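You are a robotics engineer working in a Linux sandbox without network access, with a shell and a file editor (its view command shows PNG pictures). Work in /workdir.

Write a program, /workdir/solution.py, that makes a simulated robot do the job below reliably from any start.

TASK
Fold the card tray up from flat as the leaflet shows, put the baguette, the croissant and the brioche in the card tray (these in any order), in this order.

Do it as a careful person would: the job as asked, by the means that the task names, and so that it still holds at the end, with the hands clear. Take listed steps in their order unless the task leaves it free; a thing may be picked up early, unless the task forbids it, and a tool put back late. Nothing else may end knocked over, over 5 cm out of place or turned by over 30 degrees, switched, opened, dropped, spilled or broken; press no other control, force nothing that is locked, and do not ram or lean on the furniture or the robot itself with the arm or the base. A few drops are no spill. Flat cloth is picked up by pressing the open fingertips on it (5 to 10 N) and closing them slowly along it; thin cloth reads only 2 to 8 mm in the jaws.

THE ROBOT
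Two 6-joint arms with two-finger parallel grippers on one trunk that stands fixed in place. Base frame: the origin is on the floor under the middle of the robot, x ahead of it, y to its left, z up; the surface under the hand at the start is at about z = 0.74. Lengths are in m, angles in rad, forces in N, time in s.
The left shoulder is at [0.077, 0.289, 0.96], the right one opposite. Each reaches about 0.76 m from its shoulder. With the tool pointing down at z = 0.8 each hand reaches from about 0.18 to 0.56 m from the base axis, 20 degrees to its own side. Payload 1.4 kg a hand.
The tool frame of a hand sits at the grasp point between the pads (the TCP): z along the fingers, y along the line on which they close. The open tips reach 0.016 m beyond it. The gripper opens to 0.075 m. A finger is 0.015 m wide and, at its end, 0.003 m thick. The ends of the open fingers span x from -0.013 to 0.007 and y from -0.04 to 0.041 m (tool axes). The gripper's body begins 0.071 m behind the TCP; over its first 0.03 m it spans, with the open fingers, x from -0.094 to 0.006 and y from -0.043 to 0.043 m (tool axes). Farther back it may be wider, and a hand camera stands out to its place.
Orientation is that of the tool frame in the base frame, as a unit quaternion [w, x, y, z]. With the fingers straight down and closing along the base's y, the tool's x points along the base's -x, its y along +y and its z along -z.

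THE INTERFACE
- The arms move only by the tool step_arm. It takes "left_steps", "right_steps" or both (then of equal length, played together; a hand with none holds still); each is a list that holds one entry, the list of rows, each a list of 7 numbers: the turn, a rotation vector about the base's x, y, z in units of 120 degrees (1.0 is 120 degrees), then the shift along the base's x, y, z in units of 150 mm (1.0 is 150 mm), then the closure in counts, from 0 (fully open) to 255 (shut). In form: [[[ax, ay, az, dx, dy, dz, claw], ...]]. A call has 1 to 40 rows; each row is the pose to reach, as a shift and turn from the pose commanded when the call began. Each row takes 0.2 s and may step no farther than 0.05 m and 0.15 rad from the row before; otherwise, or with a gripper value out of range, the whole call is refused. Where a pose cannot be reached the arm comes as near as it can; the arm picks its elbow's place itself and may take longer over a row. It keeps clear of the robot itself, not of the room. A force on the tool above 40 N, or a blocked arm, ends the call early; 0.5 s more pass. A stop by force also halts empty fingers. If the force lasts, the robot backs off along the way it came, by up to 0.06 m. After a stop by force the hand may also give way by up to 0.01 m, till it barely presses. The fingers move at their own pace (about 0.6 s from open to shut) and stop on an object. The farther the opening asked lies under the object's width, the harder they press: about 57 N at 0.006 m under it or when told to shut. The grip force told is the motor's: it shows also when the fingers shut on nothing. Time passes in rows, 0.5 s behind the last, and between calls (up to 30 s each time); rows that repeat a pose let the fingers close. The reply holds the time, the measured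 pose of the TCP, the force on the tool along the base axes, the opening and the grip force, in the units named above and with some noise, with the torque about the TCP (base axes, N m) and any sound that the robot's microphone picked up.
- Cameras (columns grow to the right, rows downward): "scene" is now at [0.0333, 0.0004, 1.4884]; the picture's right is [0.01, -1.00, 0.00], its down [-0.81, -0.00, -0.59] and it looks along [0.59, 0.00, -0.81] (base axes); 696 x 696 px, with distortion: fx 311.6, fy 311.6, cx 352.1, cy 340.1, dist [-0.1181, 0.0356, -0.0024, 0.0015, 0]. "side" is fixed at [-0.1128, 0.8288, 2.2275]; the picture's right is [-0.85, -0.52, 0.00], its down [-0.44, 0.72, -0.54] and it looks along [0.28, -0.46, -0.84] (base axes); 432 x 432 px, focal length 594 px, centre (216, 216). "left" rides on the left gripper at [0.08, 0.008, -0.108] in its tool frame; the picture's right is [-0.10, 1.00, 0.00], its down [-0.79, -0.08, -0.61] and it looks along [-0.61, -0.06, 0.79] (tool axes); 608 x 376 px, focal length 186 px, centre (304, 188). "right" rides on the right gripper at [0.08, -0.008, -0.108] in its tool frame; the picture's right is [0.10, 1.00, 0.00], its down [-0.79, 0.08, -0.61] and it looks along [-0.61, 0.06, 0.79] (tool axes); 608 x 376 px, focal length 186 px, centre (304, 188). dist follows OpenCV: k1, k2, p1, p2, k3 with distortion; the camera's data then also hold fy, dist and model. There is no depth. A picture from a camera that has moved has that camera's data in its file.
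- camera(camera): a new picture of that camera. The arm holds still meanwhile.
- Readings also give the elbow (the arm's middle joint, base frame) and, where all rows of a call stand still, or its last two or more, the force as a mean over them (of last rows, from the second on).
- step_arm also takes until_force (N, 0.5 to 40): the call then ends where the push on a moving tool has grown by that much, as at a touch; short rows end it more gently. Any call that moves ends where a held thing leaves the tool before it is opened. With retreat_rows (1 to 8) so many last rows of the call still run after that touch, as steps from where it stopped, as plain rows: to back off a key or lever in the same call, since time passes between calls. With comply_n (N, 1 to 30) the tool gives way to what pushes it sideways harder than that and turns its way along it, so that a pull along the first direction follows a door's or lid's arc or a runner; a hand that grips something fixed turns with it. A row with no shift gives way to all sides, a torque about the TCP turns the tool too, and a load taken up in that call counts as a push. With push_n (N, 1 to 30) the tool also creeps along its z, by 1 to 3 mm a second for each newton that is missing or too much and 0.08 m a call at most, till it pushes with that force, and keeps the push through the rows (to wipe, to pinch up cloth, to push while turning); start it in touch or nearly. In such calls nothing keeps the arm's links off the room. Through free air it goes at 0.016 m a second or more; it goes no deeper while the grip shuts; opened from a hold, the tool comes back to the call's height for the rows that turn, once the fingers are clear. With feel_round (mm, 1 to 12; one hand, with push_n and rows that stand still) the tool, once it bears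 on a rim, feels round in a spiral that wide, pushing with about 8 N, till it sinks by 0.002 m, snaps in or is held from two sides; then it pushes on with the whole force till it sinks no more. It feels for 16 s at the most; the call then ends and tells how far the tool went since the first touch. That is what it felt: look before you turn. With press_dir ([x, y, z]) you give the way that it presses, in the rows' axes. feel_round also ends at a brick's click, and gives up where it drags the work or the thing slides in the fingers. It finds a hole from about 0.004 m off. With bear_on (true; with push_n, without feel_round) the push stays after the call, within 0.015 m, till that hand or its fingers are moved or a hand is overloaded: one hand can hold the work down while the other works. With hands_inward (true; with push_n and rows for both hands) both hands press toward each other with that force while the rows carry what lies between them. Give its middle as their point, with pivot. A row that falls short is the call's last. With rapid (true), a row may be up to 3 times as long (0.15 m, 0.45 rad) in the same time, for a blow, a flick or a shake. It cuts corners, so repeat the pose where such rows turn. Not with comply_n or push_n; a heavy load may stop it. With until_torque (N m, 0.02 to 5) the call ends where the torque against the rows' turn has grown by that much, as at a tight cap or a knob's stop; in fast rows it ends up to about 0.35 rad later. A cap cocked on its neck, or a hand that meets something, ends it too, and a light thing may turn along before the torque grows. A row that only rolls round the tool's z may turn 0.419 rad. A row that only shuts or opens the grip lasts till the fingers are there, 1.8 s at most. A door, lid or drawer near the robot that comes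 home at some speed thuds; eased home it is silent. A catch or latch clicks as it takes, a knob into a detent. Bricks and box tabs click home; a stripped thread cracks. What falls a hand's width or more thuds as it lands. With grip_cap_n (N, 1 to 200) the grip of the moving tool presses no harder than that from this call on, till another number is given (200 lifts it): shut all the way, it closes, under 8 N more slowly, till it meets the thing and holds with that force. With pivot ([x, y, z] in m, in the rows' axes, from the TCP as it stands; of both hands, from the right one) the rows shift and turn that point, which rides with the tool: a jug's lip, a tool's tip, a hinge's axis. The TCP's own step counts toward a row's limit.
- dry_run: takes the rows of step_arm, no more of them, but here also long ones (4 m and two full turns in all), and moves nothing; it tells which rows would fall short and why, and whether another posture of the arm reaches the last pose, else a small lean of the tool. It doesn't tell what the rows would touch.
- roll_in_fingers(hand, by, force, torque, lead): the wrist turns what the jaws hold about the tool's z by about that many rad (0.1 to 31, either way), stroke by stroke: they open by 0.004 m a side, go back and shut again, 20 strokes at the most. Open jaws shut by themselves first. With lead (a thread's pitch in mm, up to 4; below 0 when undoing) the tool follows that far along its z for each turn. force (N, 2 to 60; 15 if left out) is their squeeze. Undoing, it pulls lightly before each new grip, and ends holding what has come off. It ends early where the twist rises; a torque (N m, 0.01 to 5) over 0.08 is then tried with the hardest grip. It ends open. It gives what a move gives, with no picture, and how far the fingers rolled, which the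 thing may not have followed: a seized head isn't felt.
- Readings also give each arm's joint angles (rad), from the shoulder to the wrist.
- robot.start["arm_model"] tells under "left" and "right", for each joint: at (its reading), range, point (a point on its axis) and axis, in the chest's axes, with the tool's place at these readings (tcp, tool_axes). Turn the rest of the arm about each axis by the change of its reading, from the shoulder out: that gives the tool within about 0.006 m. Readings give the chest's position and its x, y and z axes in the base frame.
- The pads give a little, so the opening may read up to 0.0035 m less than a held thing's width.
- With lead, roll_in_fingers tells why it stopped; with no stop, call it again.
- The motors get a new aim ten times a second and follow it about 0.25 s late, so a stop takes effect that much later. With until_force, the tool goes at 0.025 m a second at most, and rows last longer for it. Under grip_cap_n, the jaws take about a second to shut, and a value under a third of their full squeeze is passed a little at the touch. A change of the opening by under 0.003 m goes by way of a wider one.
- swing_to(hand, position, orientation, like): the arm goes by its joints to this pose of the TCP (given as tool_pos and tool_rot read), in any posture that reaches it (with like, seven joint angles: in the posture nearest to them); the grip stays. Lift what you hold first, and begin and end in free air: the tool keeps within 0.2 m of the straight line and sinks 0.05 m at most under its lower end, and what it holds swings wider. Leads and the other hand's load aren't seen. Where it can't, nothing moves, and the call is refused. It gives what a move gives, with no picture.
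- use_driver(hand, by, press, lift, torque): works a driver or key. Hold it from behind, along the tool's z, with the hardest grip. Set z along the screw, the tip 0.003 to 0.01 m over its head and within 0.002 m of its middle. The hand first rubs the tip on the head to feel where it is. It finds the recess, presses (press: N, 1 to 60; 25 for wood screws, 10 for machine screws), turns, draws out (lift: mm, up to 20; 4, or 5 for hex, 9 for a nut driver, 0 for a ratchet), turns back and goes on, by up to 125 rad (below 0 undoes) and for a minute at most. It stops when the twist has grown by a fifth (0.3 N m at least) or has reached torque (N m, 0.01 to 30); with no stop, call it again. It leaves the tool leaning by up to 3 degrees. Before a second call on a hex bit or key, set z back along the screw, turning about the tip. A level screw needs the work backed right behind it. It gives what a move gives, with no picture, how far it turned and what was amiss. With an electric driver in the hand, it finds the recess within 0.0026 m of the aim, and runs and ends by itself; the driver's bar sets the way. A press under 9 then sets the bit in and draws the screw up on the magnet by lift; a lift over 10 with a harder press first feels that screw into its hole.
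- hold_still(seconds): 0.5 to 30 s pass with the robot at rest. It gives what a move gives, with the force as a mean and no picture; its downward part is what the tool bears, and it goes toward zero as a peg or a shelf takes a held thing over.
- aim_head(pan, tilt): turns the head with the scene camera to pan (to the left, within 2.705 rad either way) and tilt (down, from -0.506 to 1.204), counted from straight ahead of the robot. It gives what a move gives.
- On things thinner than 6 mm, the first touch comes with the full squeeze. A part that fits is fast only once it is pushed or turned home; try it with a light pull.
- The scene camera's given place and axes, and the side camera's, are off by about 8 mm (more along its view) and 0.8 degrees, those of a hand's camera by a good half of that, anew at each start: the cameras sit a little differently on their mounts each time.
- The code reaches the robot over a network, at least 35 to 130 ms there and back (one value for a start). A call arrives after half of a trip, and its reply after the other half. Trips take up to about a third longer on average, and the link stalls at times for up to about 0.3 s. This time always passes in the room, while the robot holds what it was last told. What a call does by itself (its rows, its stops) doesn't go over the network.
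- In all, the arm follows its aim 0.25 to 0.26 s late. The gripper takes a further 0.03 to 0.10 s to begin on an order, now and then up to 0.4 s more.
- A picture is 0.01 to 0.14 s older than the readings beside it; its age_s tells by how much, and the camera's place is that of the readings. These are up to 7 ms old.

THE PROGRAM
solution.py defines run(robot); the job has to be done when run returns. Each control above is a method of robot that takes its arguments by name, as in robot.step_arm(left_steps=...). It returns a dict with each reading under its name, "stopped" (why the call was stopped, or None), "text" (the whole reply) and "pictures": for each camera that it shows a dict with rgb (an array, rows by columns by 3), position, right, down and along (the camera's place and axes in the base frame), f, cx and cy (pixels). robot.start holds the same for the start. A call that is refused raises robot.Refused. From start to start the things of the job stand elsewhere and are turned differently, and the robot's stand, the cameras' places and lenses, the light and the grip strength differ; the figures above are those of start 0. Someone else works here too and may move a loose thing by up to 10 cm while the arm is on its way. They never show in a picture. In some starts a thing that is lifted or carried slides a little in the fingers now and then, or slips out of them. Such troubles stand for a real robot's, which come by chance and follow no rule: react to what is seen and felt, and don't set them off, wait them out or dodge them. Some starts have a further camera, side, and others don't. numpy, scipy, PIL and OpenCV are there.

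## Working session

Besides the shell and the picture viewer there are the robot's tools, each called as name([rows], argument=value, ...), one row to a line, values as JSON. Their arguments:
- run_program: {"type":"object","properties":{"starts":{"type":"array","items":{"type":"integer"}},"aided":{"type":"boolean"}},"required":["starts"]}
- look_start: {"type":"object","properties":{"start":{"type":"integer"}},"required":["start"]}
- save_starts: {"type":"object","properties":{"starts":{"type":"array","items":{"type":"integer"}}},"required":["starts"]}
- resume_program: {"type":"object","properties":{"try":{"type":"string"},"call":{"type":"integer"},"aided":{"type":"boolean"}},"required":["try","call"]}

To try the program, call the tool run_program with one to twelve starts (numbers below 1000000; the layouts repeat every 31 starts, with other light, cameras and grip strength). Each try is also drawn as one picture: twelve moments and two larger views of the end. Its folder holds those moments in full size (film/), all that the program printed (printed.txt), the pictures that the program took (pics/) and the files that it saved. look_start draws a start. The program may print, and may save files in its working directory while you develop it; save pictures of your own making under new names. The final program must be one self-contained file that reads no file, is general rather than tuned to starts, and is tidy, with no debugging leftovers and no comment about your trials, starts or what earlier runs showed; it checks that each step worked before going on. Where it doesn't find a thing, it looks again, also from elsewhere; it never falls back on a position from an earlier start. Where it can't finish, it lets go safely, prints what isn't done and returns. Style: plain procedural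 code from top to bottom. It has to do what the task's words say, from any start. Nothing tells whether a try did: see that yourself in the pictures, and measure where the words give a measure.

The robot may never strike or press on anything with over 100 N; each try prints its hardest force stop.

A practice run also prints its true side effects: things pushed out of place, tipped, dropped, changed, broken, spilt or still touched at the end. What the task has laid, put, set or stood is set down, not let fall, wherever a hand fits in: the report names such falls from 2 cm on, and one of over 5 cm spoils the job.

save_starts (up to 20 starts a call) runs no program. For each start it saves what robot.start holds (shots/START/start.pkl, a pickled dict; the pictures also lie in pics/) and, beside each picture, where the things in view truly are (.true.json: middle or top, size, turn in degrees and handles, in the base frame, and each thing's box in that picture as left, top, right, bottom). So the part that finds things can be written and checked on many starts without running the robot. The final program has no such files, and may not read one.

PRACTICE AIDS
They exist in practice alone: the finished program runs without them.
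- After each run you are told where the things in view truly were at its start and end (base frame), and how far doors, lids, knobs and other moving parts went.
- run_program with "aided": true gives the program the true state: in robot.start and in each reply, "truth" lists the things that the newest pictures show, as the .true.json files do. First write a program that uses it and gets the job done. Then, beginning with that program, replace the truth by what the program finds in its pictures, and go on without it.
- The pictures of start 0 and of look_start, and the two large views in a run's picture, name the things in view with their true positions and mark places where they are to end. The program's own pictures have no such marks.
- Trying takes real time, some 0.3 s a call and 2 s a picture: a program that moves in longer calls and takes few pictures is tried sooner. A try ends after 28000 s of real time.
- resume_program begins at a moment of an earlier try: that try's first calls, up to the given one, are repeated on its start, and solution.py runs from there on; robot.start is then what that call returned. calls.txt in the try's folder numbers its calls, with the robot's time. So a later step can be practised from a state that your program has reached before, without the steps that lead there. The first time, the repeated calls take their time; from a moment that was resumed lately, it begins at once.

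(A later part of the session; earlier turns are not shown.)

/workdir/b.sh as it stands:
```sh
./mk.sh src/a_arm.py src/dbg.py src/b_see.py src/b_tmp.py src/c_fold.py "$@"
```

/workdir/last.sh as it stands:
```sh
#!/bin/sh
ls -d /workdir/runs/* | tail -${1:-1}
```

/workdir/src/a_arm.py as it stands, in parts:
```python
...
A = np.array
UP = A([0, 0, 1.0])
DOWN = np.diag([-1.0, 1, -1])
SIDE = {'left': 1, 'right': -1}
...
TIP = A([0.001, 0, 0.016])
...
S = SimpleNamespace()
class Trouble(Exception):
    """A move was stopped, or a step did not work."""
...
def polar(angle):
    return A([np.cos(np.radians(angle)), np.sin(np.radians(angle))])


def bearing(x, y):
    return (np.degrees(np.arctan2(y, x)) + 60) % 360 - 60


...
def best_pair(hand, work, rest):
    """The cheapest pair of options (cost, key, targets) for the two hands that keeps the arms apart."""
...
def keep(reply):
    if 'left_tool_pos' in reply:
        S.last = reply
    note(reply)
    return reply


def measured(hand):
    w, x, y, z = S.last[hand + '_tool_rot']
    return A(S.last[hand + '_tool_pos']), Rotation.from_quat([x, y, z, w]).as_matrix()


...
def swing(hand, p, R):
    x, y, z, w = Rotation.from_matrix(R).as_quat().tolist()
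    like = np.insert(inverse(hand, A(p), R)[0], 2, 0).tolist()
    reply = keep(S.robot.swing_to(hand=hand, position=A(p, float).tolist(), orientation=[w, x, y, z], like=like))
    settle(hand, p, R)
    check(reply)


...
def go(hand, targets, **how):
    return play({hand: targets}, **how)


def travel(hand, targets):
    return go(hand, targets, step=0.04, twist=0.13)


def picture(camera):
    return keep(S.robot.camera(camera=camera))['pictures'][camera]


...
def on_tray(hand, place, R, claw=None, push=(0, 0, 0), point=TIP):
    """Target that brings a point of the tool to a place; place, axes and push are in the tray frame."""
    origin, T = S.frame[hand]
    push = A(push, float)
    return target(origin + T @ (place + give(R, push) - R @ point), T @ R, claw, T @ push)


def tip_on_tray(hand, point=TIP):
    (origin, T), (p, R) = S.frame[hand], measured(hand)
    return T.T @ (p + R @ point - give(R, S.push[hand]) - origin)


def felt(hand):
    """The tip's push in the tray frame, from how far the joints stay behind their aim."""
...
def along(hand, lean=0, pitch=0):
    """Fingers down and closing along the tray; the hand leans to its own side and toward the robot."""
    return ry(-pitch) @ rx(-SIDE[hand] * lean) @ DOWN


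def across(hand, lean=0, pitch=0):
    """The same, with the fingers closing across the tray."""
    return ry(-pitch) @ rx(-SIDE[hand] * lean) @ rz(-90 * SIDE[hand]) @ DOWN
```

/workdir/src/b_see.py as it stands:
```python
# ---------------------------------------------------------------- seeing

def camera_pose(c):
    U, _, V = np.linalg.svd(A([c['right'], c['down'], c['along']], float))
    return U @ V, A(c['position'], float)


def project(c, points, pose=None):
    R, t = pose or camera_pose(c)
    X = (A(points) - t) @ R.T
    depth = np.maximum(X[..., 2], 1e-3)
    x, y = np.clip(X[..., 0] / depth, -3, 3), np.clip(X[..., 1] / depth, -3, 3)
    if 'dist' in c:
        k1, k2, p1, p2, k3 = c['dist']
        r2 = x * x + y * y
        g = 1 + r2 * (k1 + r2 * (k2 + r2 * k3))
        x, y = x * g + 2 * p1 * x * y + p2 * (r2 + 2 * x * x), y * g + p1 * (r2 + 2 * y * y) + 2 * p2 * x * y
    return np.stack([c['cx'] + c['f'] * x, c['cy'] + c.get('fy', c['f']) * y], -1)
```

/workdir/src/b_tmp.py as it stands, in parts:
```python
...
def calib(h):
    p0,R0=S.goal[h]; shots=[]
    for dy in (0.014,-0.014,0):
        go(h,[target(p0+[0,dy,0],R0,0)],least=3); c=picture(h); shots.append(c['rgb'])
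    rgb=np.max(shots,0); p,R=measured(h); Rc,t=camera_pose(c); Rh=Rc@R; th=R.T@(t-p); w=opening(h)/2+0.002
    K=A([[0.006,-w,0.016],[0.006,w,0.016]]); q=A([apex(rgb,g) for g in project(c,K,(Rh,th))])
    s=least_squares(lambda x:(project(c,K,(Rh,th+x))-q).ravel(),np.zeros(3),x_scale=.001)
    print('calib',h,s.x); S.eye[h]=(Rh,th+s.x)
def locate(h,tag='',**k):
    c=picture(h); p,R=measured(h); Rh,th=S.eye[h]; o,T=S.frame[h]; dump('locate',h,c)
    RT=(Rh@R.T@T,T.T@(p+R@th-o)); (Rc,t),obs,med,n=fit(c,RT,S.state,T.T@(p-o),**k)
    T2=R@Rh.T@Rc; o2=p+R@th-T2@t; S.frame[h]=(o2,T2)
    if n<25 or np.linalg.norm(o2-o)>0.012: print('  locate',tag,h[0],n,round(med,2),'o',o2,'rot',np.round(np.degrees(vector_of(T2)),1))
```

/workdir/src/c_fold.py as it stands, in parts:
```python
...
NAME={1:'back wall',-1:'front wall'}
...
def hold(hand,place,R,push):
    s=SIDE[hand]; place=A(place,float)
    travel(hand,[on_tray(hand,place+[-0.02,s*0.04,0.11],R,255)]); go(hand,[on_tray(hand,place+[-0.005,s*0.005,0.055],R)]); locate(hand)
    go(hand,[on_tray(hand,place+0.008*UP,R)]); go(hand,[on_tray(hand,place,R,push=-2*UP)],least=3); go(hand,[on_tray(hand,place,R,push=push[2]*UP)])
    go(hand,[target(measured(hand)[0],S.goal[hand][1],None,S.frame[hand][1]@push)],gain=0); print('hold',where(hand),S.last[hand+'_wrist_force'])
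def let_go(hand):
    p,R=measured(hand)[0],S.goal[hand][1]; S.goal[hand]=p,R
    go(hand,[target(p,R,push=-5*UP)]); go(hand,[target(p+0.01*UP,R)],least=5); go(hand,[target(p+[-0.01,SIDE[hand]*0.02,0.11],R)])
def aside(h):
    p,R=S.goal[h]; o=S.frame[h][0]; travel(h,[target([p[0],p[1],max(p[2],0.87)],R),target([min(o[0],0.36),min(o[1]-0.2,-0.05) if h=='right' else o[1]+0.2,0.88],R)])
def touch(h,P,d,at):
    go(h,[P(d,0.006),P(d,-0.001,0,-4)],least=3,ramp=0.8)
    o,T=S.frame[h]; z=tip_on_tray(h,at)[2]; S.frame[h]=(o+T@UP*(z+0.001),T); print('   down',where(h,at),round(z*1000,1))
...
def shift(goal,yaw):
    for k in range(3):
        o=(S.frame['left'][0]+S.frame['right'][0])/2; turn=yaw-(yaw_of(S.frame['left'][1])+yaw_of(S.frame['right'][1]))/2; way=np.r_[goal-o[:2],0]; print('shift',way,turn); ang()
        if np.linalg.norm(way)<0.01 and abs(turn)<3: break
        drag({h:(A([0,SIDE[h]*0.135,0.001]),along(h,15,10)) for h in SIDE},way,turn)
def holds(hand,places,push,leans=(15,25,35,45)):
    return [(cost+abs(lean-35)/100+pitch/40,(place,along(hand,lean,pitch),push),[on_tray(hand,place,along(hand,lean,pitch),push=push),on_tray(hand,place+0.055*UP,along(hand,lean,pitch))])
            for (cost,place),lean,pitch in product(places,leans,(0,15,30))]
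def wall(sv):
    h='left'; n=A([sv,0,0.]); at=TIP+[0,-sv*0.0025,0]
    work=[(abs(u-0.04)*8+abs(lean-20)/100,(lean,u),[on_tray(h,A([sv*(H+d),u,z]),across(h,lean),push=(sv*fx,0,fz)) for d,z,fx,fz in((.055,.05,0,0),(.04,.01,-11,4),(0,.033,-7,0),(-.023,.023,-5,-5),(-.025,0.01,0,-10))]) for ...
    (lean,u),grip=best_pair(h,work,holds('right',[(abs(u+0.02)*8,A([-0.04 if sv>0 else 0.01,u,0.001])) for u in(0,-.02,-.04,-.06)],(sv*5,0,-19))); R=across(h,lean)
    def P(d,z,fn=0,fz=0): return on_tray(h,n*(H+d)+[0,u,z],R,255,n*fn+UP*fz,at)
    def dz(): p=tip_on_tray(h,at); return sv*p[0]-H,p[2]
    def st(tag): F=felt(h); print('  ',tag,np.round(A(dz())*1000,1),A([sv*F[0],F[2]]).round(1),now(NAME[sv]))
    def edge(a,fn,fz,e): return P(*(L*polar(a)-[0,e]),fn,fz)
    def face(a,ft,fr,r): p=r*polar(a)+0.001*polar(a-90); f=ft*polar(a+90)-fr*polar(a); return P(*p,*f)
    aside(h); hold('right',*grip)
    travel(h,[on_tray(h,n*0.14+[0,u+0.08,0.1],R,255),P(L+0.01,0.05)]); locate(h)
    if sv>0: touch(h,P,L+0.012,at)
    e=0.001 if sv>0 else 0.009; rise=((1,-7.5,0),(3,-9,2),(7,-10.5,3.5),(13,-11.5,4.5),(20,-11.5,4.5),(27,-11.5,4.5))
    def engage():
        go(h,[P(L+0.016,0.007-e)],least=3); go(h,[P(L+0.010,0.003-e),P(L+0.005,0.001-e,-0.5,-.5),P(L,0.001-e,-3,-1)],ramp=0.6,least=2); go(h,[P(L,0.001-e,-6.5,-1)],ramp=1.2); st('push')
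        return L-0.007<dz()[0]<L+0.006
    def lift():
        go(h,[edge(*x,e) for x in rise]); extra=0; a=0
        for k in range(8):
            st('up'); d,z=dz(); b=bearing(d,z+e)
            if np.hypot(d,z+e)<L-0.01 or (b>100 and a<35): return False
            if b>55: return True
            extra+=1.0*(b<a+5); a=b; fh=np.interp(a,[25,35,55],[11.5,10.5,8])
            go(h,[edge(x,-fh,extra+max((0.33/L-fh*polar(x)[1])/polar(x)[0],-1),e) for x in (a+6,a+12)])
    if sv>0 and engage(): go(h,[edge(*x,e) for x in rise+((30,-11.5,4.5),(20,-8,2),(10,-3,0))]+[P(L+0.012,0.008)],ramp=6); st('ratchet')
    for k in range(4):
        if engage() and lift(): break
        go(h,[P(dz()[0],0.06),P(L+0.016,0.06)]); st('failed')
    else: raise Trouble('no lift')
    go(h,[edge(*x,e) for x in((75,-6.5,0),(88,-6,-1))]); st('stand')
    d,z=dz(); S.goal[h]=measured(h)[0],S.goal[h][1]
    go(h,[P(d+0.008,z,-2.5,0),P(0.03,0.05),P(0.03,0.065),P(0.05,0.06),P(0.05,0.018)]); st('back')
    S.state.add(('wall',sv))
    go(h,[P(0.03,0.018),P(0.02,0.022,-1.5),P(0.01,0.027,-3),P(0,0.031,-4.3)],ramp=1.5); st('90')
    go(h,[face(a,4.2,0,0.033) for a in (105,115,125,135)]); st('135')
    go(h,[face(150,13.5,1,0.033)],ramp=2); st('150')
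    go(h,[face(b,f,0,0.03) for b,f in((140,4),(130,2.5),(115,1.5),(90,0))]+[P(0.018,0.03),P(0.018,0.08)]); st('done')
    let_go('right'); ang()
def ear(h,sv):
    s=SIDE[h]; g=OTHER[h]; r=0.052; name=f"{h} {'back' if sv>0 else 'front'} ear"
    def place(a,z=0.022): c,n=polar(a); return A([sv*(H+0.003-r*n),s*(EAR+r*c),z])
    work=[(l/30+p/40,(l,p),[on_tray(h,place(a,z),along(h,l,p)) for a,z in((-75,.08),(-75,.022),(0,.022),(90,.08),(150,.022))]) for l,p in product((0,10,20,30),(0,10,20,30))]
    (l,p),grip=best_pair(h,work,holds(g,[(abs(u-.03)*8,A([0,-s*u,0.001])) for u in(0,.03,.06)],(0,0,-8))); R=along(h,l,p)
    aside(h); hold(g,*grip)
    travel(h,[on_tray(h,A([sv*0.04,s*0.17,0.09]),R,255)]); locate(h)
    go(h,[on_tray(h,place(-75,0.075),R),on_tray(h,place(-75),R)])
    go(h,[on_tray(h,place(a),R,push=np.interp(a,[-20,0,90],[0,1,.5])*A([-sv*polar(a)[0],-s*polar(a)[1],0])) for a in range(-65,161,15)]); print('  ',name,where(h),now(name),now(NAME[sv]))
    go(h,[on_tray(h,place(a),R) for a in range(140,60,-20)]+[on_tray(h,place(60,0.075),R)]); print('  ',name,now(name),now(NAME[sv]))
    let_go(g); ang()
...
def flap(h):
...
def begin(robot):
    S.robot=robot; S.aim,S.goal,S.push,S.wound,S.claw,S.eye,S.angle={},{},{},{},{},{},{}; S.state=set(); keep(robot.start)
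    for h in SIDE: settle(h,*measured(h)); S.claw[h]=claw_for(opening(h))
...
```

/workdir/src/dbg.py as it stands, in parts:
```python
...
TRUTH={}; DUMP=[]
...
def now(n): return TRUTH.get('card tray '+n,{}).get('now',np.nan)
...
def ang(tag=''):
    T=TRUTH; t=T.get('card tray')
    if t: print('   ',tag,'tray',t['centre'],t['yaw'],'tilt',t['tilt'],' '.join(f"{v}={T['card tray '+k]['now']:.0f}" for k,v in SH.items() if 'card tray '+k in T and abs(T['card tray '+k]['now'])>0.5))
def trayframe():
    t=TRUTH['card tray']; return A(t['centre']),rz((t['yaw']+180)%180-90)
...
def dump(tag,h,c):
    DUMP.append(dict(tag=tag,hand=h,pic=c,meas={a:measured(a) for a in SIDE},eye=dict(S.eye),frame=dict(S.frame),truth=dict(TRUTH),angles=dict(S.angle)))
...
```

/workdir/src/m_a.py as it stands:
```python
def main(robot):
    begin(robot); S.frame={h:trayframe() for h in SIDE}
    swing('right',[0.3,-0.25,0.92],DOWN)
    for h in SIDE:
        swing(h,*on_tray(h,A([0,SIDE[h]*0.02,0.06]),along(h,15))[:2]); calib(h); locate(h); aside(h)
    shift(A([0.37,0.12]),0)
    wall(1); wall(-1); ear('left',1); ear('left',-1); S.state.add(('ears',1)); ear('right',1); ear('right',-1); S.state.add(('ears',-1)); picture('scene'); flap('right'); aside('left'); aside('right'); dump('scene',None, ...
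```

```bash
cd /workdir; cp solution.py /tmp/sol_prev.py; cat > solution.py <<'E'
def run(robot):
    for c in ('scene','left','right','side'):
        try: robot.camera(camera=c)
        except Exception as e: print(e)
E
ls runs/040_start1/pics | head -50; cat dev/mont.py
```

```text
000_left.json
000_left.png
000_right.json
000_right.png
000_scene.json
000_scene.png
000_side.json
000_side.png
004_left.json
004_left.png
007_left.json
007_left.png
009_left.json
009_left.png
010_left.json
010_left.png
015_right.json
015_right.png
017_right.json
017_right.png
019_right.json
019_right.png
020_right.json
020_right.png
024_left.json
024_left.png
026_right.json
026_right.png
034_left.json
034_left.png
035_right.json
035_right.png
037_left.json
037_left.png
039_right.json
039_right.png
046_left.json
046_left.png
047_right.json
047_right.png
052_right.json
052_right.png
060_left.json
060_left.png
090_right.json
090_right.png
098_left.json
098_left.png
120_right.json
120_right.png
import sys,glob,cv2,numpy as np
# usage: mont.py run cam first count x0 y0 w h scale cols
run=sys.argv[1]; run=sorted(glob.glob('/workdir/runs/*'))[-1] if run=='-' else glob.glob(f'/workdir/runs/{run}*')[0]
cam=sys.argv[2]; a,n,x0,y0,w,h=map(int,sys.argv[3:9]); sc=float(sys.argv[9]); cols=int(sys.argv[10])
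fs=sorted(glob.glob(f'{run}/pics/*_{cam}.png'),key=lambda f:int(f.split('/')[-1].split('_')[0]))[a:]; fs=fs[:n]; ims=[]
for f in fs:
    im=cv2.resize(cv2.imread(f)[y0:y0+h,x0:x0+w],None,fx=sc,fy=sc,interpolation=cv2.INTER_CUBIC); cv2.putText(im,f.split('/')[-1][:-4],(3,14),0,.5,(0,0,255),1); ims.append(im)
while len(ims)%cols: ims.append(ims[0]*0)
cv2.imwrite('/workdir/v/a.png',np.vstack([np.hstack(ims[i:i+cols]) for i in range(0,len(ims),cols)]))
```

resume_program(try="040_start1", call=93)

```text
start 1: the program ran to its end; ended at 119 s after 4 calls; force stops 0; side effects: card tray is still touched; picture: runs/041_start1/film.png
truly, at the start (base frame, m): card tray middle [0.413, 0.098, 0.741], turned -84.0 degrees; baguette middle [0.496, -0.276, 0.77], turned -59.0 degrees; card tray inside top [0.417, 0.098, 0.742], turned -84.0 degrees; croissant middle [0.587, -0.426, 0.771], turned -59.0 degrees; brioche middle [0.515, -0.365, 0.78], turned -59.0 degrees; card tray front wall middle [0.303, 0.086, 0.741], turned to 0.0 degrees (shut 90.0, open 0.0); card tray right front ear middle [0.32, -0.061, 0.741], turned to 0.0 degrees (shut 90.0, open 0.0); card tray right outer wall middle [0.427, -0.035, 0.741], turned to 0.0 degrees (shut 90.0, open 0.0); card tray right wall top middle [0.43, -0.059, 0.741], turned to 0.0 degrees (shut 90.0, open 0.0); card tray right inner wall middle [0.432, -0.083, 0.741], turned to 0.0 degrees (shut 90.0, open 0.0); card tray left front ear middle [0.289, 0.233, 0.741], turned to 0.0 degrees (shut 90.0, open 0.0); card tray left outer wall middle [0.4, 0.23, 0.741], turned to 0.0 degrees (shut 90.0, open 0.0); card tray left wall top middle [0.397, 0.254, 0.741], turned to 0.0 degrees (shut 90.0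, open 0.0); card tray back wall middle [0.523, 0.109, 0.741], turned to 0.0 degrees (shut 90.0, open 0.0); card tray right back ear middle [0.537, -0.038, 0.741], turned to 0.0 degrees (shut 90.0, open 0.0); card tray left inner wall middle [0.394, 0.278, 0.741], turned to 0.0 degrees (shut 90.0, open 0.0)
truly, at the end (base frame, m): card tray middle [0.382, 0.118, 0.741], turned -96.0 degrees; baguette middle [0.496, -0.276, 0.77], turned -59.0 degrees; card tray inside top [0.386, 0.118, 0.742], turned -96.0 degrees; croissant middle [0.587, -0.426, 0.771], turned -59.0 degrees; brioche middle [0.515, -0.365, 0.78], turned -59.0 degrees; card tray right outer wall middle [0.367, -0.014, 0.741], turned to 1.0 degrees (shut 90.0, open 0.0); card tray back wall middle [0.475, 0.108, 0.762], turned to 76.2 degrees (shut 90.0, open 0.0); card tray right wall top middle [0.365, -0.038, 0.742], turned to 0.3 degrees (shut 90.0, open 0.0); card tray front wall middle [0.275, 0.13, 0.752], turned to 29.9 degrees (shut 90.0, open 0.0); card tray left front ear middle [0.292, 0.277, 0.751], turned to -0.1 degrees (shut 90.0, open 0.0); card tray right inner wall middle [0.362, -0.062, 0.742], turned to -0.0 degrees (shut 90.0, open 0.0); card tray right back ear middle [0.462, -0.04, 0.76], turned to -5.1 degrees (shut 90.0, open 0.0); card tray right front ear middle [0.26, -0.017, 0.751], turned to 0.2 degrees (shut 90.0, open 0.0); card tray left outer wall middle [0.396, 0.25, 0.741], turned to 0.3 degrees (shut 90.0, open 0.0); card tray left wall top middle [0.399, 0.274, 0.741], turned to 0.3 degrees (shut 90.0, open 0.0); card tray left inner wall middle [0.402, 0.298, 0.741], turned to -0.0 degrees (shut 90.0, open 0.0)
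truly, parts that move: card tray front wall turns from 90 (shut) to 0 (open) degrees: 0 at the start, 0 to 69.1 on the way, 29.9 at the end; card tray right front ear turns from 90 (shut) to 0 (open) degrees: 0 at the start, 0 to 0.2 on the way, 0.2 at the end; card tray right outer wall turns from 90 (shut) to 0 (open) degrees: 0 at the start, 0 to 1 on the way, 1 at the end; card tray right wall top turns from 90 (shut) to 0 (open) degrees: 0 at the start, 0 to 0.4 on the way, 0.3 at the end; card tray right inner wall turns from 90 (shut) to 0 (open) degrees: 0 at the start, 0 to 0 on the way, -0 at the end; card tray left front ear turns from 90 (shut) to 0 (open) degrees: 0 at the start, -0.1 to 0 on the way, -0.1 at the end; card tray left outer wall turns from 90 (shut) to 0 (open) degrees: 0 at the start, 0 to 0.3 on the way, 0.3 at the end; card tray left wall top turns from 90 (shut) to 0 (open) degrees: 0 at the start, 0 to 0.3 on the way, 0.3 at the end
```

```bash
cd /workdir; ls runs/041_start1/pics; python3 -c "
import cv2,glob,numpy as np
g=lambda c:cv2.imread(sorted(glob.glob('runs/041_start1/pics/*_'+c+'.png'))[-1])
a=cv2.resize(g('scene')[300:600,150:450],None,fx=2.5,fy=2.5,interpolation=cv2.INTER_CUBIC)
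b=np.vstack([g('left'),g('right')])[:750]
cv2.imwrite('v/a.png',np.hstack([a,b]))"
```

```text
115_scene.json
115_scene.png
116_left.json
116_left.png
117_right.json
117_right.png
118_side.json
118_side.png
```

View /workdir/v/a.png

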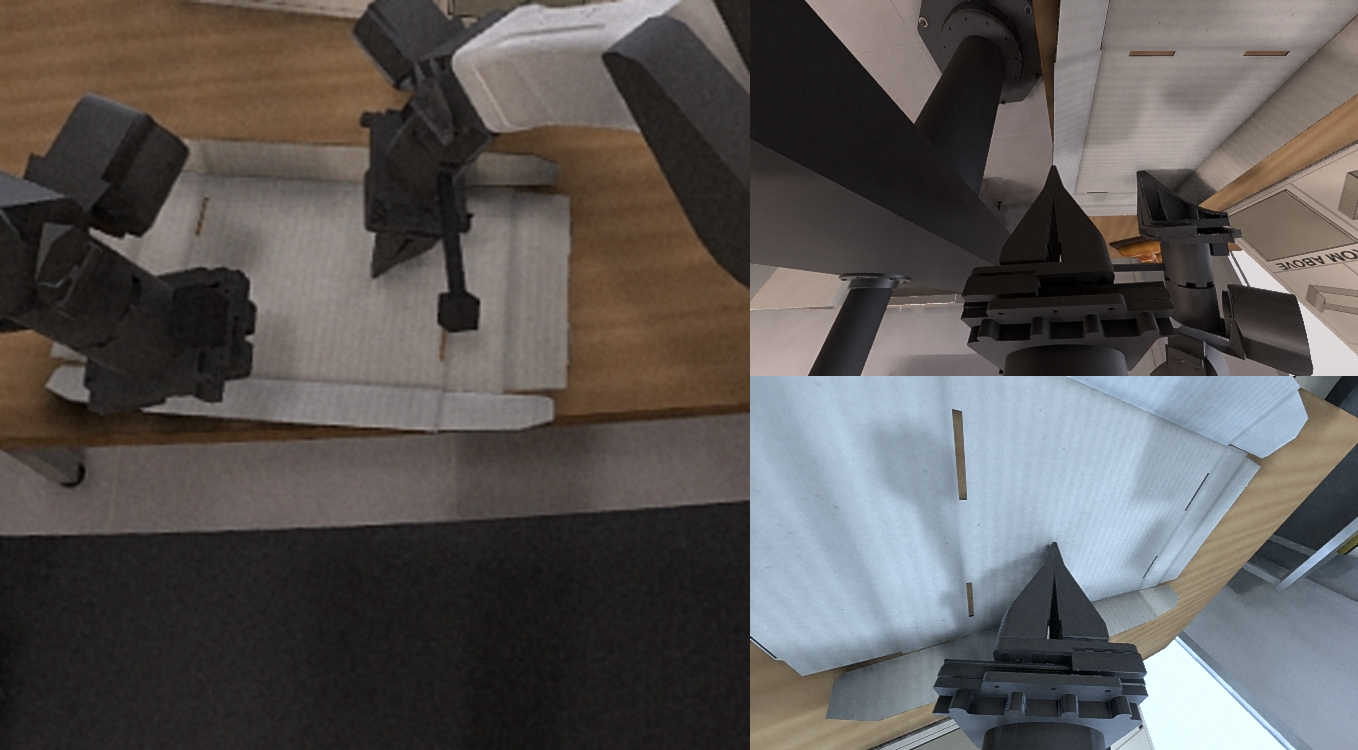

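resume_program(try="040_start1", call=90)

```text
start 1: the program ran to its end; ended at 113 s after 4 calls; force stops 0; side effects: card tray is still touched; card tray front is still touched; picture: runs/042_start1/film.png
truly, at the start (base frame, m): card tray middle [0.413, 0.098, 0.741], turned -84.0 degrees; baguette middle [0.496, -0.276, 0.77], turned -59.0 degrees; card tray inside top [0.417, 0.098, 0.742], turned -84.0 degrees; croissant middle [0.587, -0.426, 0.771], turned -59.0 degrees; brioche middle [0.515, -0.365, 0.78], turned -59.0 degrees; card tray front wall middle [0.303, 0.086, 0.741], turned to 0.0 degrees (shut 90.0, open 0.0); card tray right front ear middle [0.32, -0.061, 0.741], turned to 0.0 degrees (shut 90.0, open 0.0); card tray right outer wall middle [0.427, -0.035, 0.741], turned to 0.0 degrees (shut 90.0, open 0.0); card tray right wall top middle [0.43, -0.059, 0.741], turned to 0.0 degrees (shut 90.0, open 0.0); card tray right inner wall middle [0.432, -0.083, 0.741], turned to 0.0 degrees (shut 90.0, open 0.0); card tray left front ear middle [0.289, 0.233, 0.741], turned to 0.0 degrees (shut 90.0, open 0.0); card tray left outer wall middle [0.4, 0.23, 0.741], turned to 0.0 degrees (shut 90.0, open 0.0); card tray left wall top middle [0.397, 0.254, 0.741], turned to 0.0 degrees (shut 90.0, open 0.0); card tray back wall middle [0.523, 0.109, 0.741], turned to 0.0 degrees (shut 90.0, open 0.0); card tray right back ear middle [0.537, -0.038, 0.741], turned to 0.0 degrees (shut 90.0, open 0.0); card tray left inner wall middle [0.394, 0.278, 0.741], turned to 0.0 degrees (shut 90.0, open 0.0)
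truly, at the end (base frame, m): card tray middle [0.375, 0.118, 0.741], turned -92.0 degrees; baguette middle [0.496, -0.276, 0.77], turned -59.0 degrees; card tray inside top [0.379, 0.118, 0.742], turned -92.0 degrees; croissant middle [0.587, -0.426, 0.771], turned -59.0 degrees; brioche middle [0.515, -0.365, 0.78], turned -59.0 degrees; card tray front wall middle [0.268, 0.122, 0.752], turned to 30.1 degrees (shut 90.0, open 0.0); card tray left front ear middle [0.275, 0.27, 0.751], turned to -0.1 degrees (shut 90.0, open 0.0); card tray right outer wall middle [0.37, -0.015, 0.741], turned to 0.5 degrees (shut 90.0, open 0.0); card tray back wall middle [0.469, 0.114, 0.762], turned to 76.3 degrees (shut 90.0, open 0.0); card tray right wall top middle [0.369, -0.039, 0.741], turned to 0.4 degrees (shut 90.0, open 0.0); card tray right inner wall middle [0.368, -0.063, 0.742], turned to -0.0 degrees (shut 90.0, open 0.0); card tray right back ear middle [0.466, -0.034, 0.76], turned to -5.1 degrees (shut 90.0, open 0.0); card tray left outer wall middle [0.38, 0.251, 0.741], turned to 0.2 degrees (shut 90.0, open 0.0); card tray right front ear middle [0.263, -0.026, 0.751], turned to 0.0 degrees (shut 90.0, open 0.0); card tray left wall top middle [0.381, 0.275, 0.741], turned to 0.3 degrees (shut 90.0, open 0.0); card tray left inner wall middle [0.382, 0.299, 0.741], turned to -0.0 degrees (shut 90.0, open 0.0)
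truly, parts that move: card tray front wall turns from 90 (shut) to 0 (open) degrees: 0 at the start, 0 to 69.1 on the way, 30.1 at the end; card tray right front ear turns from 90 (shut) to 0 (open) degrees: 0 at the start, 0 to 0.1 on the way, 0 at the end; card tray right outer wall turns from 90 (shut) to 0 (open) degrees: 0 at the start, 0 to 0.5 on the way, 0.5 at the end; card tray right wall top turns from 90 (shut) to 0 (open) degrees: 0 at the start, 0 to 0.4 on the way, 0.4 at the end; card tray right inner wall turns from 90 (shut) to 0 (open) degrees: 0 at the start, 0 to 0 on the way, -0 at the end; card tray left front ear turns from 90 (shut) to 0 (open) degrees: 0 at the start, -0.1 to 0 on the way, -0.1 at the end; card tray left outer wall turns from 90 (shut) to 0 (open) degrees: 0 at the start, 0 to 0.2 on the way, 0.2 at the end; card tray left wall top turns from 90 (shut) to 0 (open) degrees: 0 at the start, 0 to 0.3 on the way, 0.3 at the end
```

```bash
cd /workdir; python3 -c "
import cv2,glob,numpy as np
g=lambda c:cv2.imread(sorted(glob.glob('runs/042_start1/pics/*_'+c+'.png'))[-1])
a=cv2.resize(g('scene')[250:550,150:450],None,fx=2.5,fy=2.5,interpolation=cv2.INTER_CUBIC)
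b=np.vstack([g('left'),g('right')])[:750]
cv2.imwrite('v/a.png',np.hstack([a,b]))"
```

```text
(no output)
```

View /workdir/v/a.png

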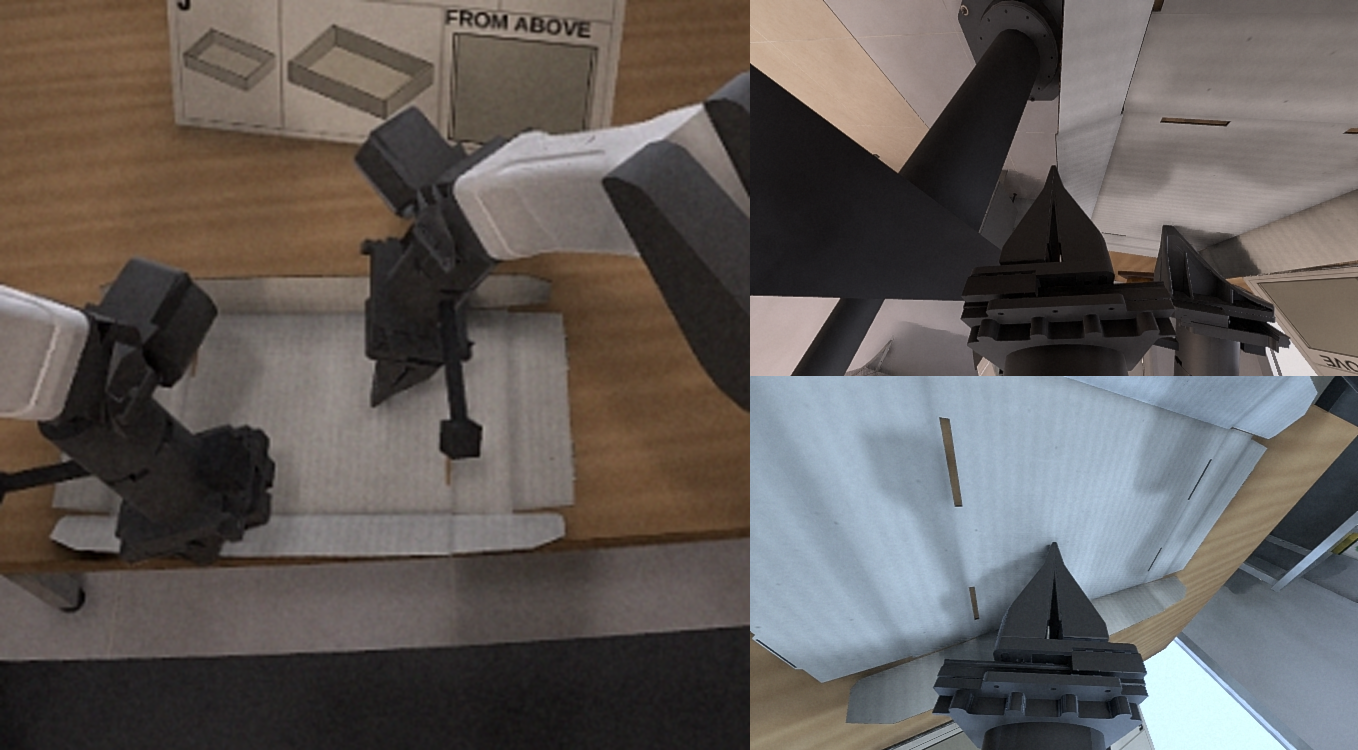

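```bash
cd /workdir; python3 - <<'E'
s=open('src/c_fold.py').read()
a=s.index('def wall(sv):'); b=s.index('def ear(h,sv):')
new='''def wall(sv):
    h='left'; n=A([sv,0,0.]); at=TIP+[0,-sv*0.0025,0]; S.state.add(('wall',sv))
    work=[(u*10+abs(lean-20)/100,(lean,u),[on_tray(h,A([sv*(H+d),u,z]),across(h,lean),push=(sv*fx,0,fz)) for d,z,fx,fz in((.055,.05,0,0),(.04,.01,-11,4),(0,.033,-7,0),(-.023,.023,-5,-5),(-.025,0.01,0,-10))]) for lean,u in product((10,20,25),(.07,.05,.03,0.01))]
    (lean,u),grip=best_pair(h,work,holds('right',[(-u*10+v*5,A([-sv*v,u,0.001])) for u in(0.01,-.01,-.03,-.05) for v in(0.015,0.035)],(sv*5,0,-19))); R=across(h,lean)
    S.state.discard(('wall',sv))
    def P(d,z,fn=0,fz=0): return on_tray(h,n*(H+d)+[0,u,z],R,255,n*fn+UP*fz,at)
    def dz(): p=tip_on_tray(h,at); return sv*p[0]-H,p[2]
    def st(tag): F=felt(h); print('  ',tag,np.round(A(dz())*1000,1),A([sv*F[0],F[2]]).round(1),now(NAME[sv]),TRUTH['card tray']['centre'],TRUTH['card tray']['yaw'])
    def edge(a,fn,fz,e): return P(*(L*polar(a)-[0,e]),fn,fz)
    def face(a,ft,fr,r): p=r*polar(a)+0.001*polar(a-90); f=ft*polar(a+90)-fr*polar(a); return P(*p,*f)
    aside(h); hold('right',*grip)
    travel(h,[on_tray(h,n*0.14+[0,u+0.08,0.1],R,255),P(L+0.01,0.05)]); locate(h)
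    if sv>0: touch(h,P,L+0.012,at)
    e=0.001 if sv>0 else 0.009; rise=((1,-7.5,0),(3,-9,2),(7,-10.5,3.5),(13,-11.5,4.5),(20,-11.5,4.5),(27,-11.5,4.5))
    def engage():
        go(h,[P(L+0.016,0.007-e)],least=3); go(h,[P(L+0.010,0.003-e),P(L+0.005,0.001-e,-0.5,-.5),P(L,0.001-e,-3,-1)],ramp=0.6,least=2); go(h,[P(L,0.001-e,-6.5,-1)],ramp=1.2); st('push')
        return L-0.007<dz()[0]<L+0.006
    def lift():
        go(h,[edge(*x,e) for x in rise]); extra=0; a=0
        for k in range(8):
            st('up'); d,z=dz(); b=bearing(d,z+e)
            if np.hypot(d,z+e)<L-0.012 or (b>100 and a<35): return False
            if b>60: return True
            extra+=1.0*(b<a+5); a=b; fh=np.interp(a,[25,35,55],[11.5,10.5,8])
            go(h,[edge(x,-fh,extra+max((0.33/L-fh*polar(x)[1])/polar(x)[0],-1),e) for x in (a+6,a+12)])
    if sv>0 and engage(): go(h,[edge(*x,e) for x in rise+((30,-11.5,4.5),(20,-8,2),(10,-3,0))]+[P(L+0.012,0.008)],ramp=6); st('ratchet')
    for k in range(4):
        if engage() and lift(): break
        go(h,[P(dz()[0],0.06),P(L+0.016,0.06)]); st('failed')
    else: raise Trouble('no lift')
    go(h,[edge(*x,e) for x in((75,-6.5,0),(88,-6,-1))]); st('stand')
    for k in range(3):
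        if dz()[0]<-0.012: break
        go(h,[P(-0.006*(k+1),0.042-e-0.002*k,-6,-1)]); st('more')
    d,z=dz(); S.goal[h]=measured(h)[0],S.goal[h][1]
    go(h,[P(d+0.008,z,-2.5,0),P(0.03,0.05),P(0.03,0.065),P(0.05,0.06),P(0.05,0.025)]); st('back')
    S.state.add(('wall',sv)); locate(h); st('located')
    go(h,[P(0.033,0.025),P(0.022,0.028,-1.5),P(0.01,0.033,-3),P(0,0.035,-4.3)],ramp=1.5); st('90')
    dr=0
    for angles in ((105,),(115,125),(135,)):
        dr+=0.7*(0.034-np.hypot(*dz()))
        go(h,[face(a,4.2,0,0.034+dr) for a in angles],least=2); st(angles[-1])
    for f in (9,13,16):
        go(h,[face(146,f,1,0.034+dr)],ramp=2); st(f)
        if bearing(*dz())>146: break
    keep(S.robot.hold_still(seconds=8)); st('held')
    go(h,[face(b,f,0,0.032) for b,f in((140,4),(130,2.5),(115,1.5),(90,0))]+[P(0.018,0.03),P(0.018,0.08)]); st('done')
    let_go('right'); ang()
'''
s=s[:a]+new+s[b:]
open('src/c_fold.py','w').write(s)
open('src/m_a.py','w').write('''def main(robot):
    begin(robot); S.frame={h:trayframe() for h in SIDE}
    swing('right',[0.3,-0.25,0.92],DOWN)
    for h in SIDE:
        swing(h,*on_tray(h,A([0,SIDE[h]*0.02,0.06]),along(h,15))[:2]); calib(h); locate(h); aside(h)
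    shift(A([0.37,0.12]),0)
    wall(-1); shift(A([0.40,0.10]),0); wall(1); aside('left'); aside('right'); dump('scene',None,picture('scene'))
    ear('left',1); ear('left',-1); S.state.add(('ears',1)); ear('right',1); ear('right',-1); S.state.add(('ears',-1)); aside('left'); aside('right'); dump('scene',None,picture('scene')); flap('right'); aside('left'); aside('right'); dump('scene',None,picture('scene')); ang()
''')
E
./b.sh src/m_a.py
```

```text
(no output)
```

run_program(starts=[1], aided=true)

```text
start 1: the program ran to its end; ended at 324 s after 244 calls; force stops 0; side effects: none; picture: runs/043_start1/film.png
truly, at the start (base frame, m): card tray middle [0.413, 0.098, 0.741], turned -84.0 degrees; baguette middle [0.496, -0.276, 0.77], turned -59.0 degrees; card tray inside top [0.417, 0.098, 0.742], turned -84.0 degrees; croissant middle [0.587, -0.426, 0.771], turned -59.0 degrees; brioche middle [0.515, -0.365, 0.78], turned -59.0 degrees; card tray front wall middle [0.303, 0.086, 0.741], turned to 0.0 degrees (shut 90.0, open 0.0); card tray right front ear middle [0.32, -0.061, 0.741], turned to 0.0 degrees (shut 90.0, open 0.0); card tray right outer wall middle [0.427, -0.035, 0.741], turned to 0.0 degrees (shut 90.0, open 0.0); card tray right wall top middle [0.43, -0.059, 0.741], turned to 0.0 degrees (shut 90.0, open 0.0); card tray right inner wall middle [0.432, -0.083, 0.741], turned to 0.0 degrees (shut 90.0, open 0.0); card tray left front ear middle [0.289, 0.233, 0.741], turned to 0.0 degrees (shut 90.0, open 0.0); card tray left outer wall middle [0.4, 0.23, 0.741], turned to 0.0 degrees (shut 90.0, open 0.0); card tray left wall top middle [0.397, 0.254, 0.741], turned to 0.0 degrees (shut 90.0, open 0.0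); card tray back wall middle [0.523, 0.109, 0.741], turned to 0.0 degrees (shut 90.0, open 0.0); card tray right back ear middle [0.537, -0.038, 0.741], turned to 0.0 degrees (shut 90.0, open 0.0); card tray left inner wall middle [0.394, 0.278, 0.741], turned to 0.0 degrees (shut 90.0, open 0.0)
truly, at the end (base frame, m): card tray middle [0.406, 0.092, 0.741], turned -91.0 degrees; baguette middle [0.496, -0.276, 0.77], turned -59.0 degrees; card tray inside top [0.41, 0.092, 0.742], turned -91.0 degrees; croissant middle [0.587, -0.426, 0.771], turned -59.0 degrees; brioche middle [0.515, -0.365, 0.78], turned -59.0 degrees; card tray left front ear middle [0.343, 0.204, 0.779], turned to 87.0 degrees (shut 90.0, open 0.0); card tray right front ear middle [0.335, -0.03, 0.778], turned to 68.3 degrees (shut 90.0, open 0.0); card tray left inner wall middle [0.411, 0.273, 0.741], turned to 0.4 degrees (shut 90.0, open 0.0); card tray right inner wall middle [0.402, -0.089, 0.741], turned to -0.0 degrees (shut 90.0, open 0.0); card tray left wall top middle [0.41, 0.249, 0.741], turned to 0.2 degrees (shut 90.0, open 0.0); card tray right wall top middle [0.403, -0.065, 0.741], turned to 0.3 degrees (shut 90.0, open 0.0); card tray left outer wall middle [0.409, 0.225, 0.741], turned to 0.1 degrees (shut 90.0, open 0.0); card tray right outer wall middle [0.403, -0.041, 0.741], turned to 0.1 degrees (shut 90.0, open 0.0); card tray right back ear middle [0.455, -0.02, 0.765], turned to 87.3 degrees (shut 90.0, open 0.0); card tray left back ear middle [0.46, 0.199, 0.765], turned to 89.8 degrees (shut 90.0, open 0.0); card tray front wall middle [0.306, 0.094, 0.76], turned to 58.2 degrees (shut 90.0, open 0.0)
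truly, parts that move: card tray front wall turns from 90 (shut) to 0 (open) degrees: 0 at the start, -0.1 to 113 on the way, 58.2 at the end; card tray right front ear turns from 90 (shut) to 0 (open) degrees: 0 at the start, 0 to 172 on the way, 68.3 at the end; card tray right outer wall turns from 90 (shut) to 0 (open) degrees: 0 at the start, -0.1 to 0.4 on the way, 0.1 at the end; card tray right wall top turns from 90 (shut) to 0 (open) degrees: 0 at the start, 0 to 0.4 on the way, 0.3 at the end; card tray right inner wall turns from 90 (shut) to 0 (open) degrees: 0 at the start, 0 to 0 on the way, -0 at the end; card tray left front ear turns from 90 (shut) to 0 (open) degrees: 0 at the start, -0.1 to 170.7 on the way, 87 at the end; card tray left outer wall turns from 90 (shut) to 0 (open) degrees: 0 at the start, 0 to 0.2 on the way, 0.1 at the end; card tray left wall top turns from 90 (shut) to 0 (open) degrees: 0 at the start, 0 to 0.3 on the way, 0.2 at the end
t ear [-77.8  62.4  20.3] 170.7 60.7
   left front ear 87.3 60.7
     tray [0.408, 0.091, 0.741] -91.0 tilt 0 F=61 B=91 RBe=-38 LFe=87 LBe=90
plan 26 (10, 20) [0.    0.03  0.001] [-25.   0.   0.]
  locate  l 106 0.18 o [0.406  0.0899 0.7402] rot [0.2 2.6 0.7]
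hold [ 0.1 32.2  1.6] [-2.2, -0.6, 8.6]
  locate  r 31 0.14 o [0.41   0.0884 0.7341] rot [-2.   0.5 -2.9]
   right back ear [ 76.5 -59.2  27.1] 171.5 85.1
   right back ear 87.6 84.8
     tray [0.408, 0.091, 0.741] -91.0 tilt 0 F=61 B=85 RBe=88 LFe=87 LBe=90
plan 29 (10, 0) [0.    0.03  0.001] [-25.   0.   0.]
hold [-0.8 32.4  1.5] [0.3, -0.3, 8.8]
  locate  r 31 0.15 o [0.3963 0.084  0.7468] rot [-1.3 -1.  -2.2]
   right front ear [-74.4 -59.5  21.5] 172.0 58.2
   right front ear 87.7 58.2
     tray [0.408, 0.092, 0.741] -91.0 tilt 0 F=58 B=85 RFe=88 RBe=87 LFe=87 LBe=90
plan 24 0 [0.    0.04  0.001] [-25.   0.   0.]
hold [-2.5 41.6  1.3] [1.9, 3.0, 16.3]
  locate  r 19 0.16 o [0.3943 0.0836 0.7435] rot [-2.1 -0.8 -1.8]
   down [   0.6 -220.2   -1. ] -8.0
   push [68.9  2.5] [-0.5  0.2] 0.0 [0.1, 0.3, -0.0, 87.5, 87.4] 58.2 84.8
   75 [ 7.2 78.1] [ 0.3 -0.3] 0.0 [0.1, 0.3, -0.0, 87.5, 87.4] 58.2 84.8
   88 [-7.  78.8] [ 0.3 -0.6] 0.0 [0.1, 0.3, -0.0, 87.5, 87.4] 58.2 84.8
   95 [-17.1  74.2] [0.1 2.9] 0.0 [0.1, 0.3, -0.0, 87.5, 87.4] 58.2 84.8
   105 [-37.2  75.6] [-0.1  1.9] 0.0 [0.1, 0.3, -0.0, 87.5, 87.4] 58.2 84.8
   125 [-40.1  70.7] [-0.7 -1.6] 0.0 [0.1, 0.3, -0.0, 87.5, 87.4] 58.2 84.8
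   145 [-32.8  50.1] [0.  2.1] 0.0299 [0.1, 0.3, -0.0, 80.5, 87.4] 58.2 84.8
   170 [-28.1  34.3] [0.4 2.2] 0.0551 [0.1, 0.3, -0.0, 68.2, 87.4] 58.2 84.8
   185 [-23.7  22.8] [-0.2 -1.3] 0.05 [0.1, 0.3, -0.0, 68.2, 87.4] 58.2 84.8
   200 [-9.5 10.1] [ 0.3 -1. ] 0.0451 [0.1, 0.3, -0.0, 68.2, 87.4] 58.2 84.8
   0.033 [-25.1  16.1] [-0.2 -1. ] 0.033 [0.1, 0.3, -0.0, 68.2, 87.4] 58.2 84.8
   0.027 [-20.6   8.9] [-0.  -0.6] 0.027 [0.1, 0.3, -0.0, 68.2, 87.4] 58.2 84.8
   0.018 [-17.2  11.8] [ 0.2 -1. ] 0.018 [0.1, 0.3, -0.0, 68.2, 87.4] 58.2 84.8
   0.011 [-10.7  10.7] [ 0.2 -1.3] 0.0111 [0.1, 0.3, -0.0, 68.2, 87.4] 58.2 84.8
   shut [-6.1 11.3] [ 0.3 -0.2] 0.0003 [0.1, 0.3, -0.0, 68.3, 87.4] 58.2 84.4
   open [-16.2   9.3] [0.2 1.3] 0.0253 [0.1, 0.3, -0.0, 68.3, 87.4] 58.2 84.3
   up [-15.8  79.1] [0.5 3.3] 0.0253 [0.1, 0.3, -0.0, 68.3, 87.4] 58.2 84.3
     tray [0.406, 0.092, 0.741] -91.0 tilt 0 F=58 B=84 RFe=68 RBe=87 LFe=87 LBe=90
     tray [0.406, 0.092, 0.741] -91.0 tilt 0 F=58 B=84 RFe=68 RBe=87 LFe=87 LBe=90
```

```bash
cd /workdir; head -c 4000 $(./last.sh)/printed.txt
```

```text
calib left [-0.0018  0.0006  0.0011]
calib right [-0.0013  0.0019  0.0019]
shift [-0.0434  0.0233  0.    ] -6.3549656196980795
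     tray [0.413, 0.098, 0.741] -84.0 tilt 0 
shift [-0.01    0.0045  0.    ] -1.346971531231921
     tray [0.375, 0.117, 0.741] -89.0 tilt 0 
shift [-0.005   0.0022  0.    ] -0.6924107626267906
     tray [0.37, 0.119, 0.741] -89.0 tilt 0 
plan 18 (25, 0.05) [ 0.015 -0.03   0.001] [45.  0.  0.]
hold [ 10.4 -31.2   0.5] [6.2, -2.1, 19.3]
  locate  l 65 0.08 o [0.3649 0.127  0.7312] rot [0.9 2.6 1.7]
   push [41.3 -6.7] [-5.   0.7] -0.1 [0.37, 0.12, 0.741] -89.0
   up [32.6 16.2] [-10.6   0.7] 30.0 [0.372, 0.121, 0.741] -90.0
   up [23.9 28.4] [-8.7  0.2] 49.1 [0.372, 0.121, 0.741] -90.0
   up [-2.9 40.1] [-5.2 -3.3] 89.6 [0.372, 0.121, 0.741] -90.0
   stand [-11.4  38.5] [-2.5  2.5] 101.4 [0.372, 0.121, 0.741] -90.0
   more [-18.   37.1] [-3.2  0.7] 113.0 [0.372, 0.121, 0.741] -90.0
   back [57.4 22.6] [-1.5 -5.9] 56.5 [0.372, 0.121, 0.741] -90.0
   located [56.5 21.8] [-1.5 -5.9] 56.5 [0.372, 0.121, 0.741] -90.0
   90 [-9.9 37.1] [-1.5  2.5] 97.4 [0.372, 0.121, 0.741] -90.0
   105 [-13.  32.] [-3.6 -2.2] 103.4 [0.372, 0.121, 0.741] -90.0
   125 [-12.5  24.5] [-3.8 -0.5] 105.4 [0.372, 0.121, 0.741] -91.0
   135 [-12.7  24.1] [-3.6 -1.4] 105.8 [0.372, 0.121, 0.741] -91.0
   9 [-10.7  14.6] [-6.1 -4.8] 109.5 [0.372, 0.121, 0.741] -91.0
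   13 [-11.2  14.8] [-8.6 -9.1] 110.0 [0.372, 0.121, 0.741] -91.0
   16 [-10.  13.] [-10.  -10.1] 110.4 [0.372, 0.121, 0.741] -91.0
   held [-10.4  12.4] [-9.8 -9.8] 110.9 [0.372, 0.121, 0.741] -91.0
   done [13.5 81.5] [1.1 2. ] 64.1 [0.372, 0.121, 0.741] -91.0
     tray [0.372, 0.121, 0.741] -91.0 tilt 0 F=64
shift [ 0.033  -0.0251  0.    ] 0.04293377091046474
     tray [0.372, 0.121, 0.741] -91.0 tilt 0 F=64
  locate  l 89 0.25 o [0.3572 0.1208 0.7429] rot [ 0.1 -2.5  0.7]
shift [-0.0082  0.0073  0.    ] 1.7668834670800764
     tray [0.409, 0.095, 0.741] -92.0 tilt 0 F=64
shift [0.0031 0.0023 0.    ] -1.1693714826502943
     tray [0.403, 0.101, 0.741] -91.0 tilt 0 F=64
plan 20 (20, 0.01) [-0.035 -0.03   0.001] [45.  0.  0.]
hold [-33.2 -30.3   3.8] [-2.9, -1.7, 17.2]
   down [139.4  12.5  -1. ] -3.5
   push [45.5 -0.5] [-6.5  2. ] 0.1 [0.404, 0.102, 0.741] -91.0
   ratchet [53.1 14.1] [ 0.6 -1.7] 4.1 [0.404, 0.103, 0.741] -91.0
   push [44.8 -0.6] [-6.3  1.9] 4.1 [0.404, 0.103, 0.741] -91.0
   up [39.4 18.5] [-12.   5.] 30.3 [0.404, 0.103, 0.741] -91.0
   up [35.6 23.8] [-11.2   3.5] 38.6 [0.404, 0.103, 0.741] -91.0
   up [30.6 29.7] [-10.5   3. ] 48.8 [0.404, 0.103, 0.741] -91.0
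   up [25.5 34.1] [-8.9  1.9] 57.6 [0.404, 0.103, 0.741] -91.0
   up [18.1 38.2] [-7.1  0.5] 68.9 [0.404, 0.103, 0.741] -91.0
   stand [-13.5  37.1] [-3.3  0.7] 114.6 [0.404, 0.103, 0.741] -91.0
   back [45.7 25.7] [ 0.3 -2.2] 60.7 [0.404, 0.103, 0.741] -91.0
  locate  l 14 0.04 o [0.3983 0.0985 0.7345] rot [-0.4 -1.9  1.9]
   located [48.5 28.4] [ 0.3 -2.2] 60.7 [0.404, 0.103, 0.741] -91.0
   90 [-2.6 26.9] [-3.9  2.7] 107.7 [0.404, 0.103, 0.741] -91.0
   105 [-10.   28.9] [-4.6  3. ] 120.8 [0.404, 0.103, 0.741] -91.0
   125 [-21.2  28.5] [-3.5  0.3] 137.9 [0.404, 0.103, 0.741] -91.0
   135 [-22.3  27.7] [-3.2 -0.5] 139.4 [0.404, 0.103, 0.741] -91.0
   9 [-23.5  23.2] [-5.2 -4.1] 145.1 [0.404, 0.103, 0.741] -91.0
   13 [-25.1  21.3] [-8.2 -5.6] 149.1 [0.404, 0.103, 0.741] -91.0
   16 [-27.5  18.5] [-9.8 -6.9] 153.3 [0.404, 0.103, 0.741] -91.0
   held [-28.6  15.6] [-10.4  -4.9] 161.3 [0.404, 0.103, 0.741] -91.0
   done [16.4 76.9] [-1.   3.4] 95.8 [0.404, 0.103, 0.741] -91.0
     tray [0.403, 0.102, 0.741] -91.0 tilt 0 F=64 B=96 RBe=-38 LBe=-41
plan 19 (0, 0) [ 0.    -0.03   0.001] [25.  0.  0.]
hold [  1.6 -32.7   1.2] [-3.0, -2.8, 9.4]
   left back ear [62.9 71.3 30.8] 172.0 85.8
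   left back ear 92.1 91.1
     tray [0.402, 0.101, 0.741] -90.0 tilt 0 F=64 B=91 RBe=-38 LBe=90
plan 30 (0, 0) [ 0.    -0.06   0.001] [25.  0.  0.]
hold [ -2.9 -61.9   1.1] [3.4, 1.5, 8.9]
   left front ear [-77.8  
```

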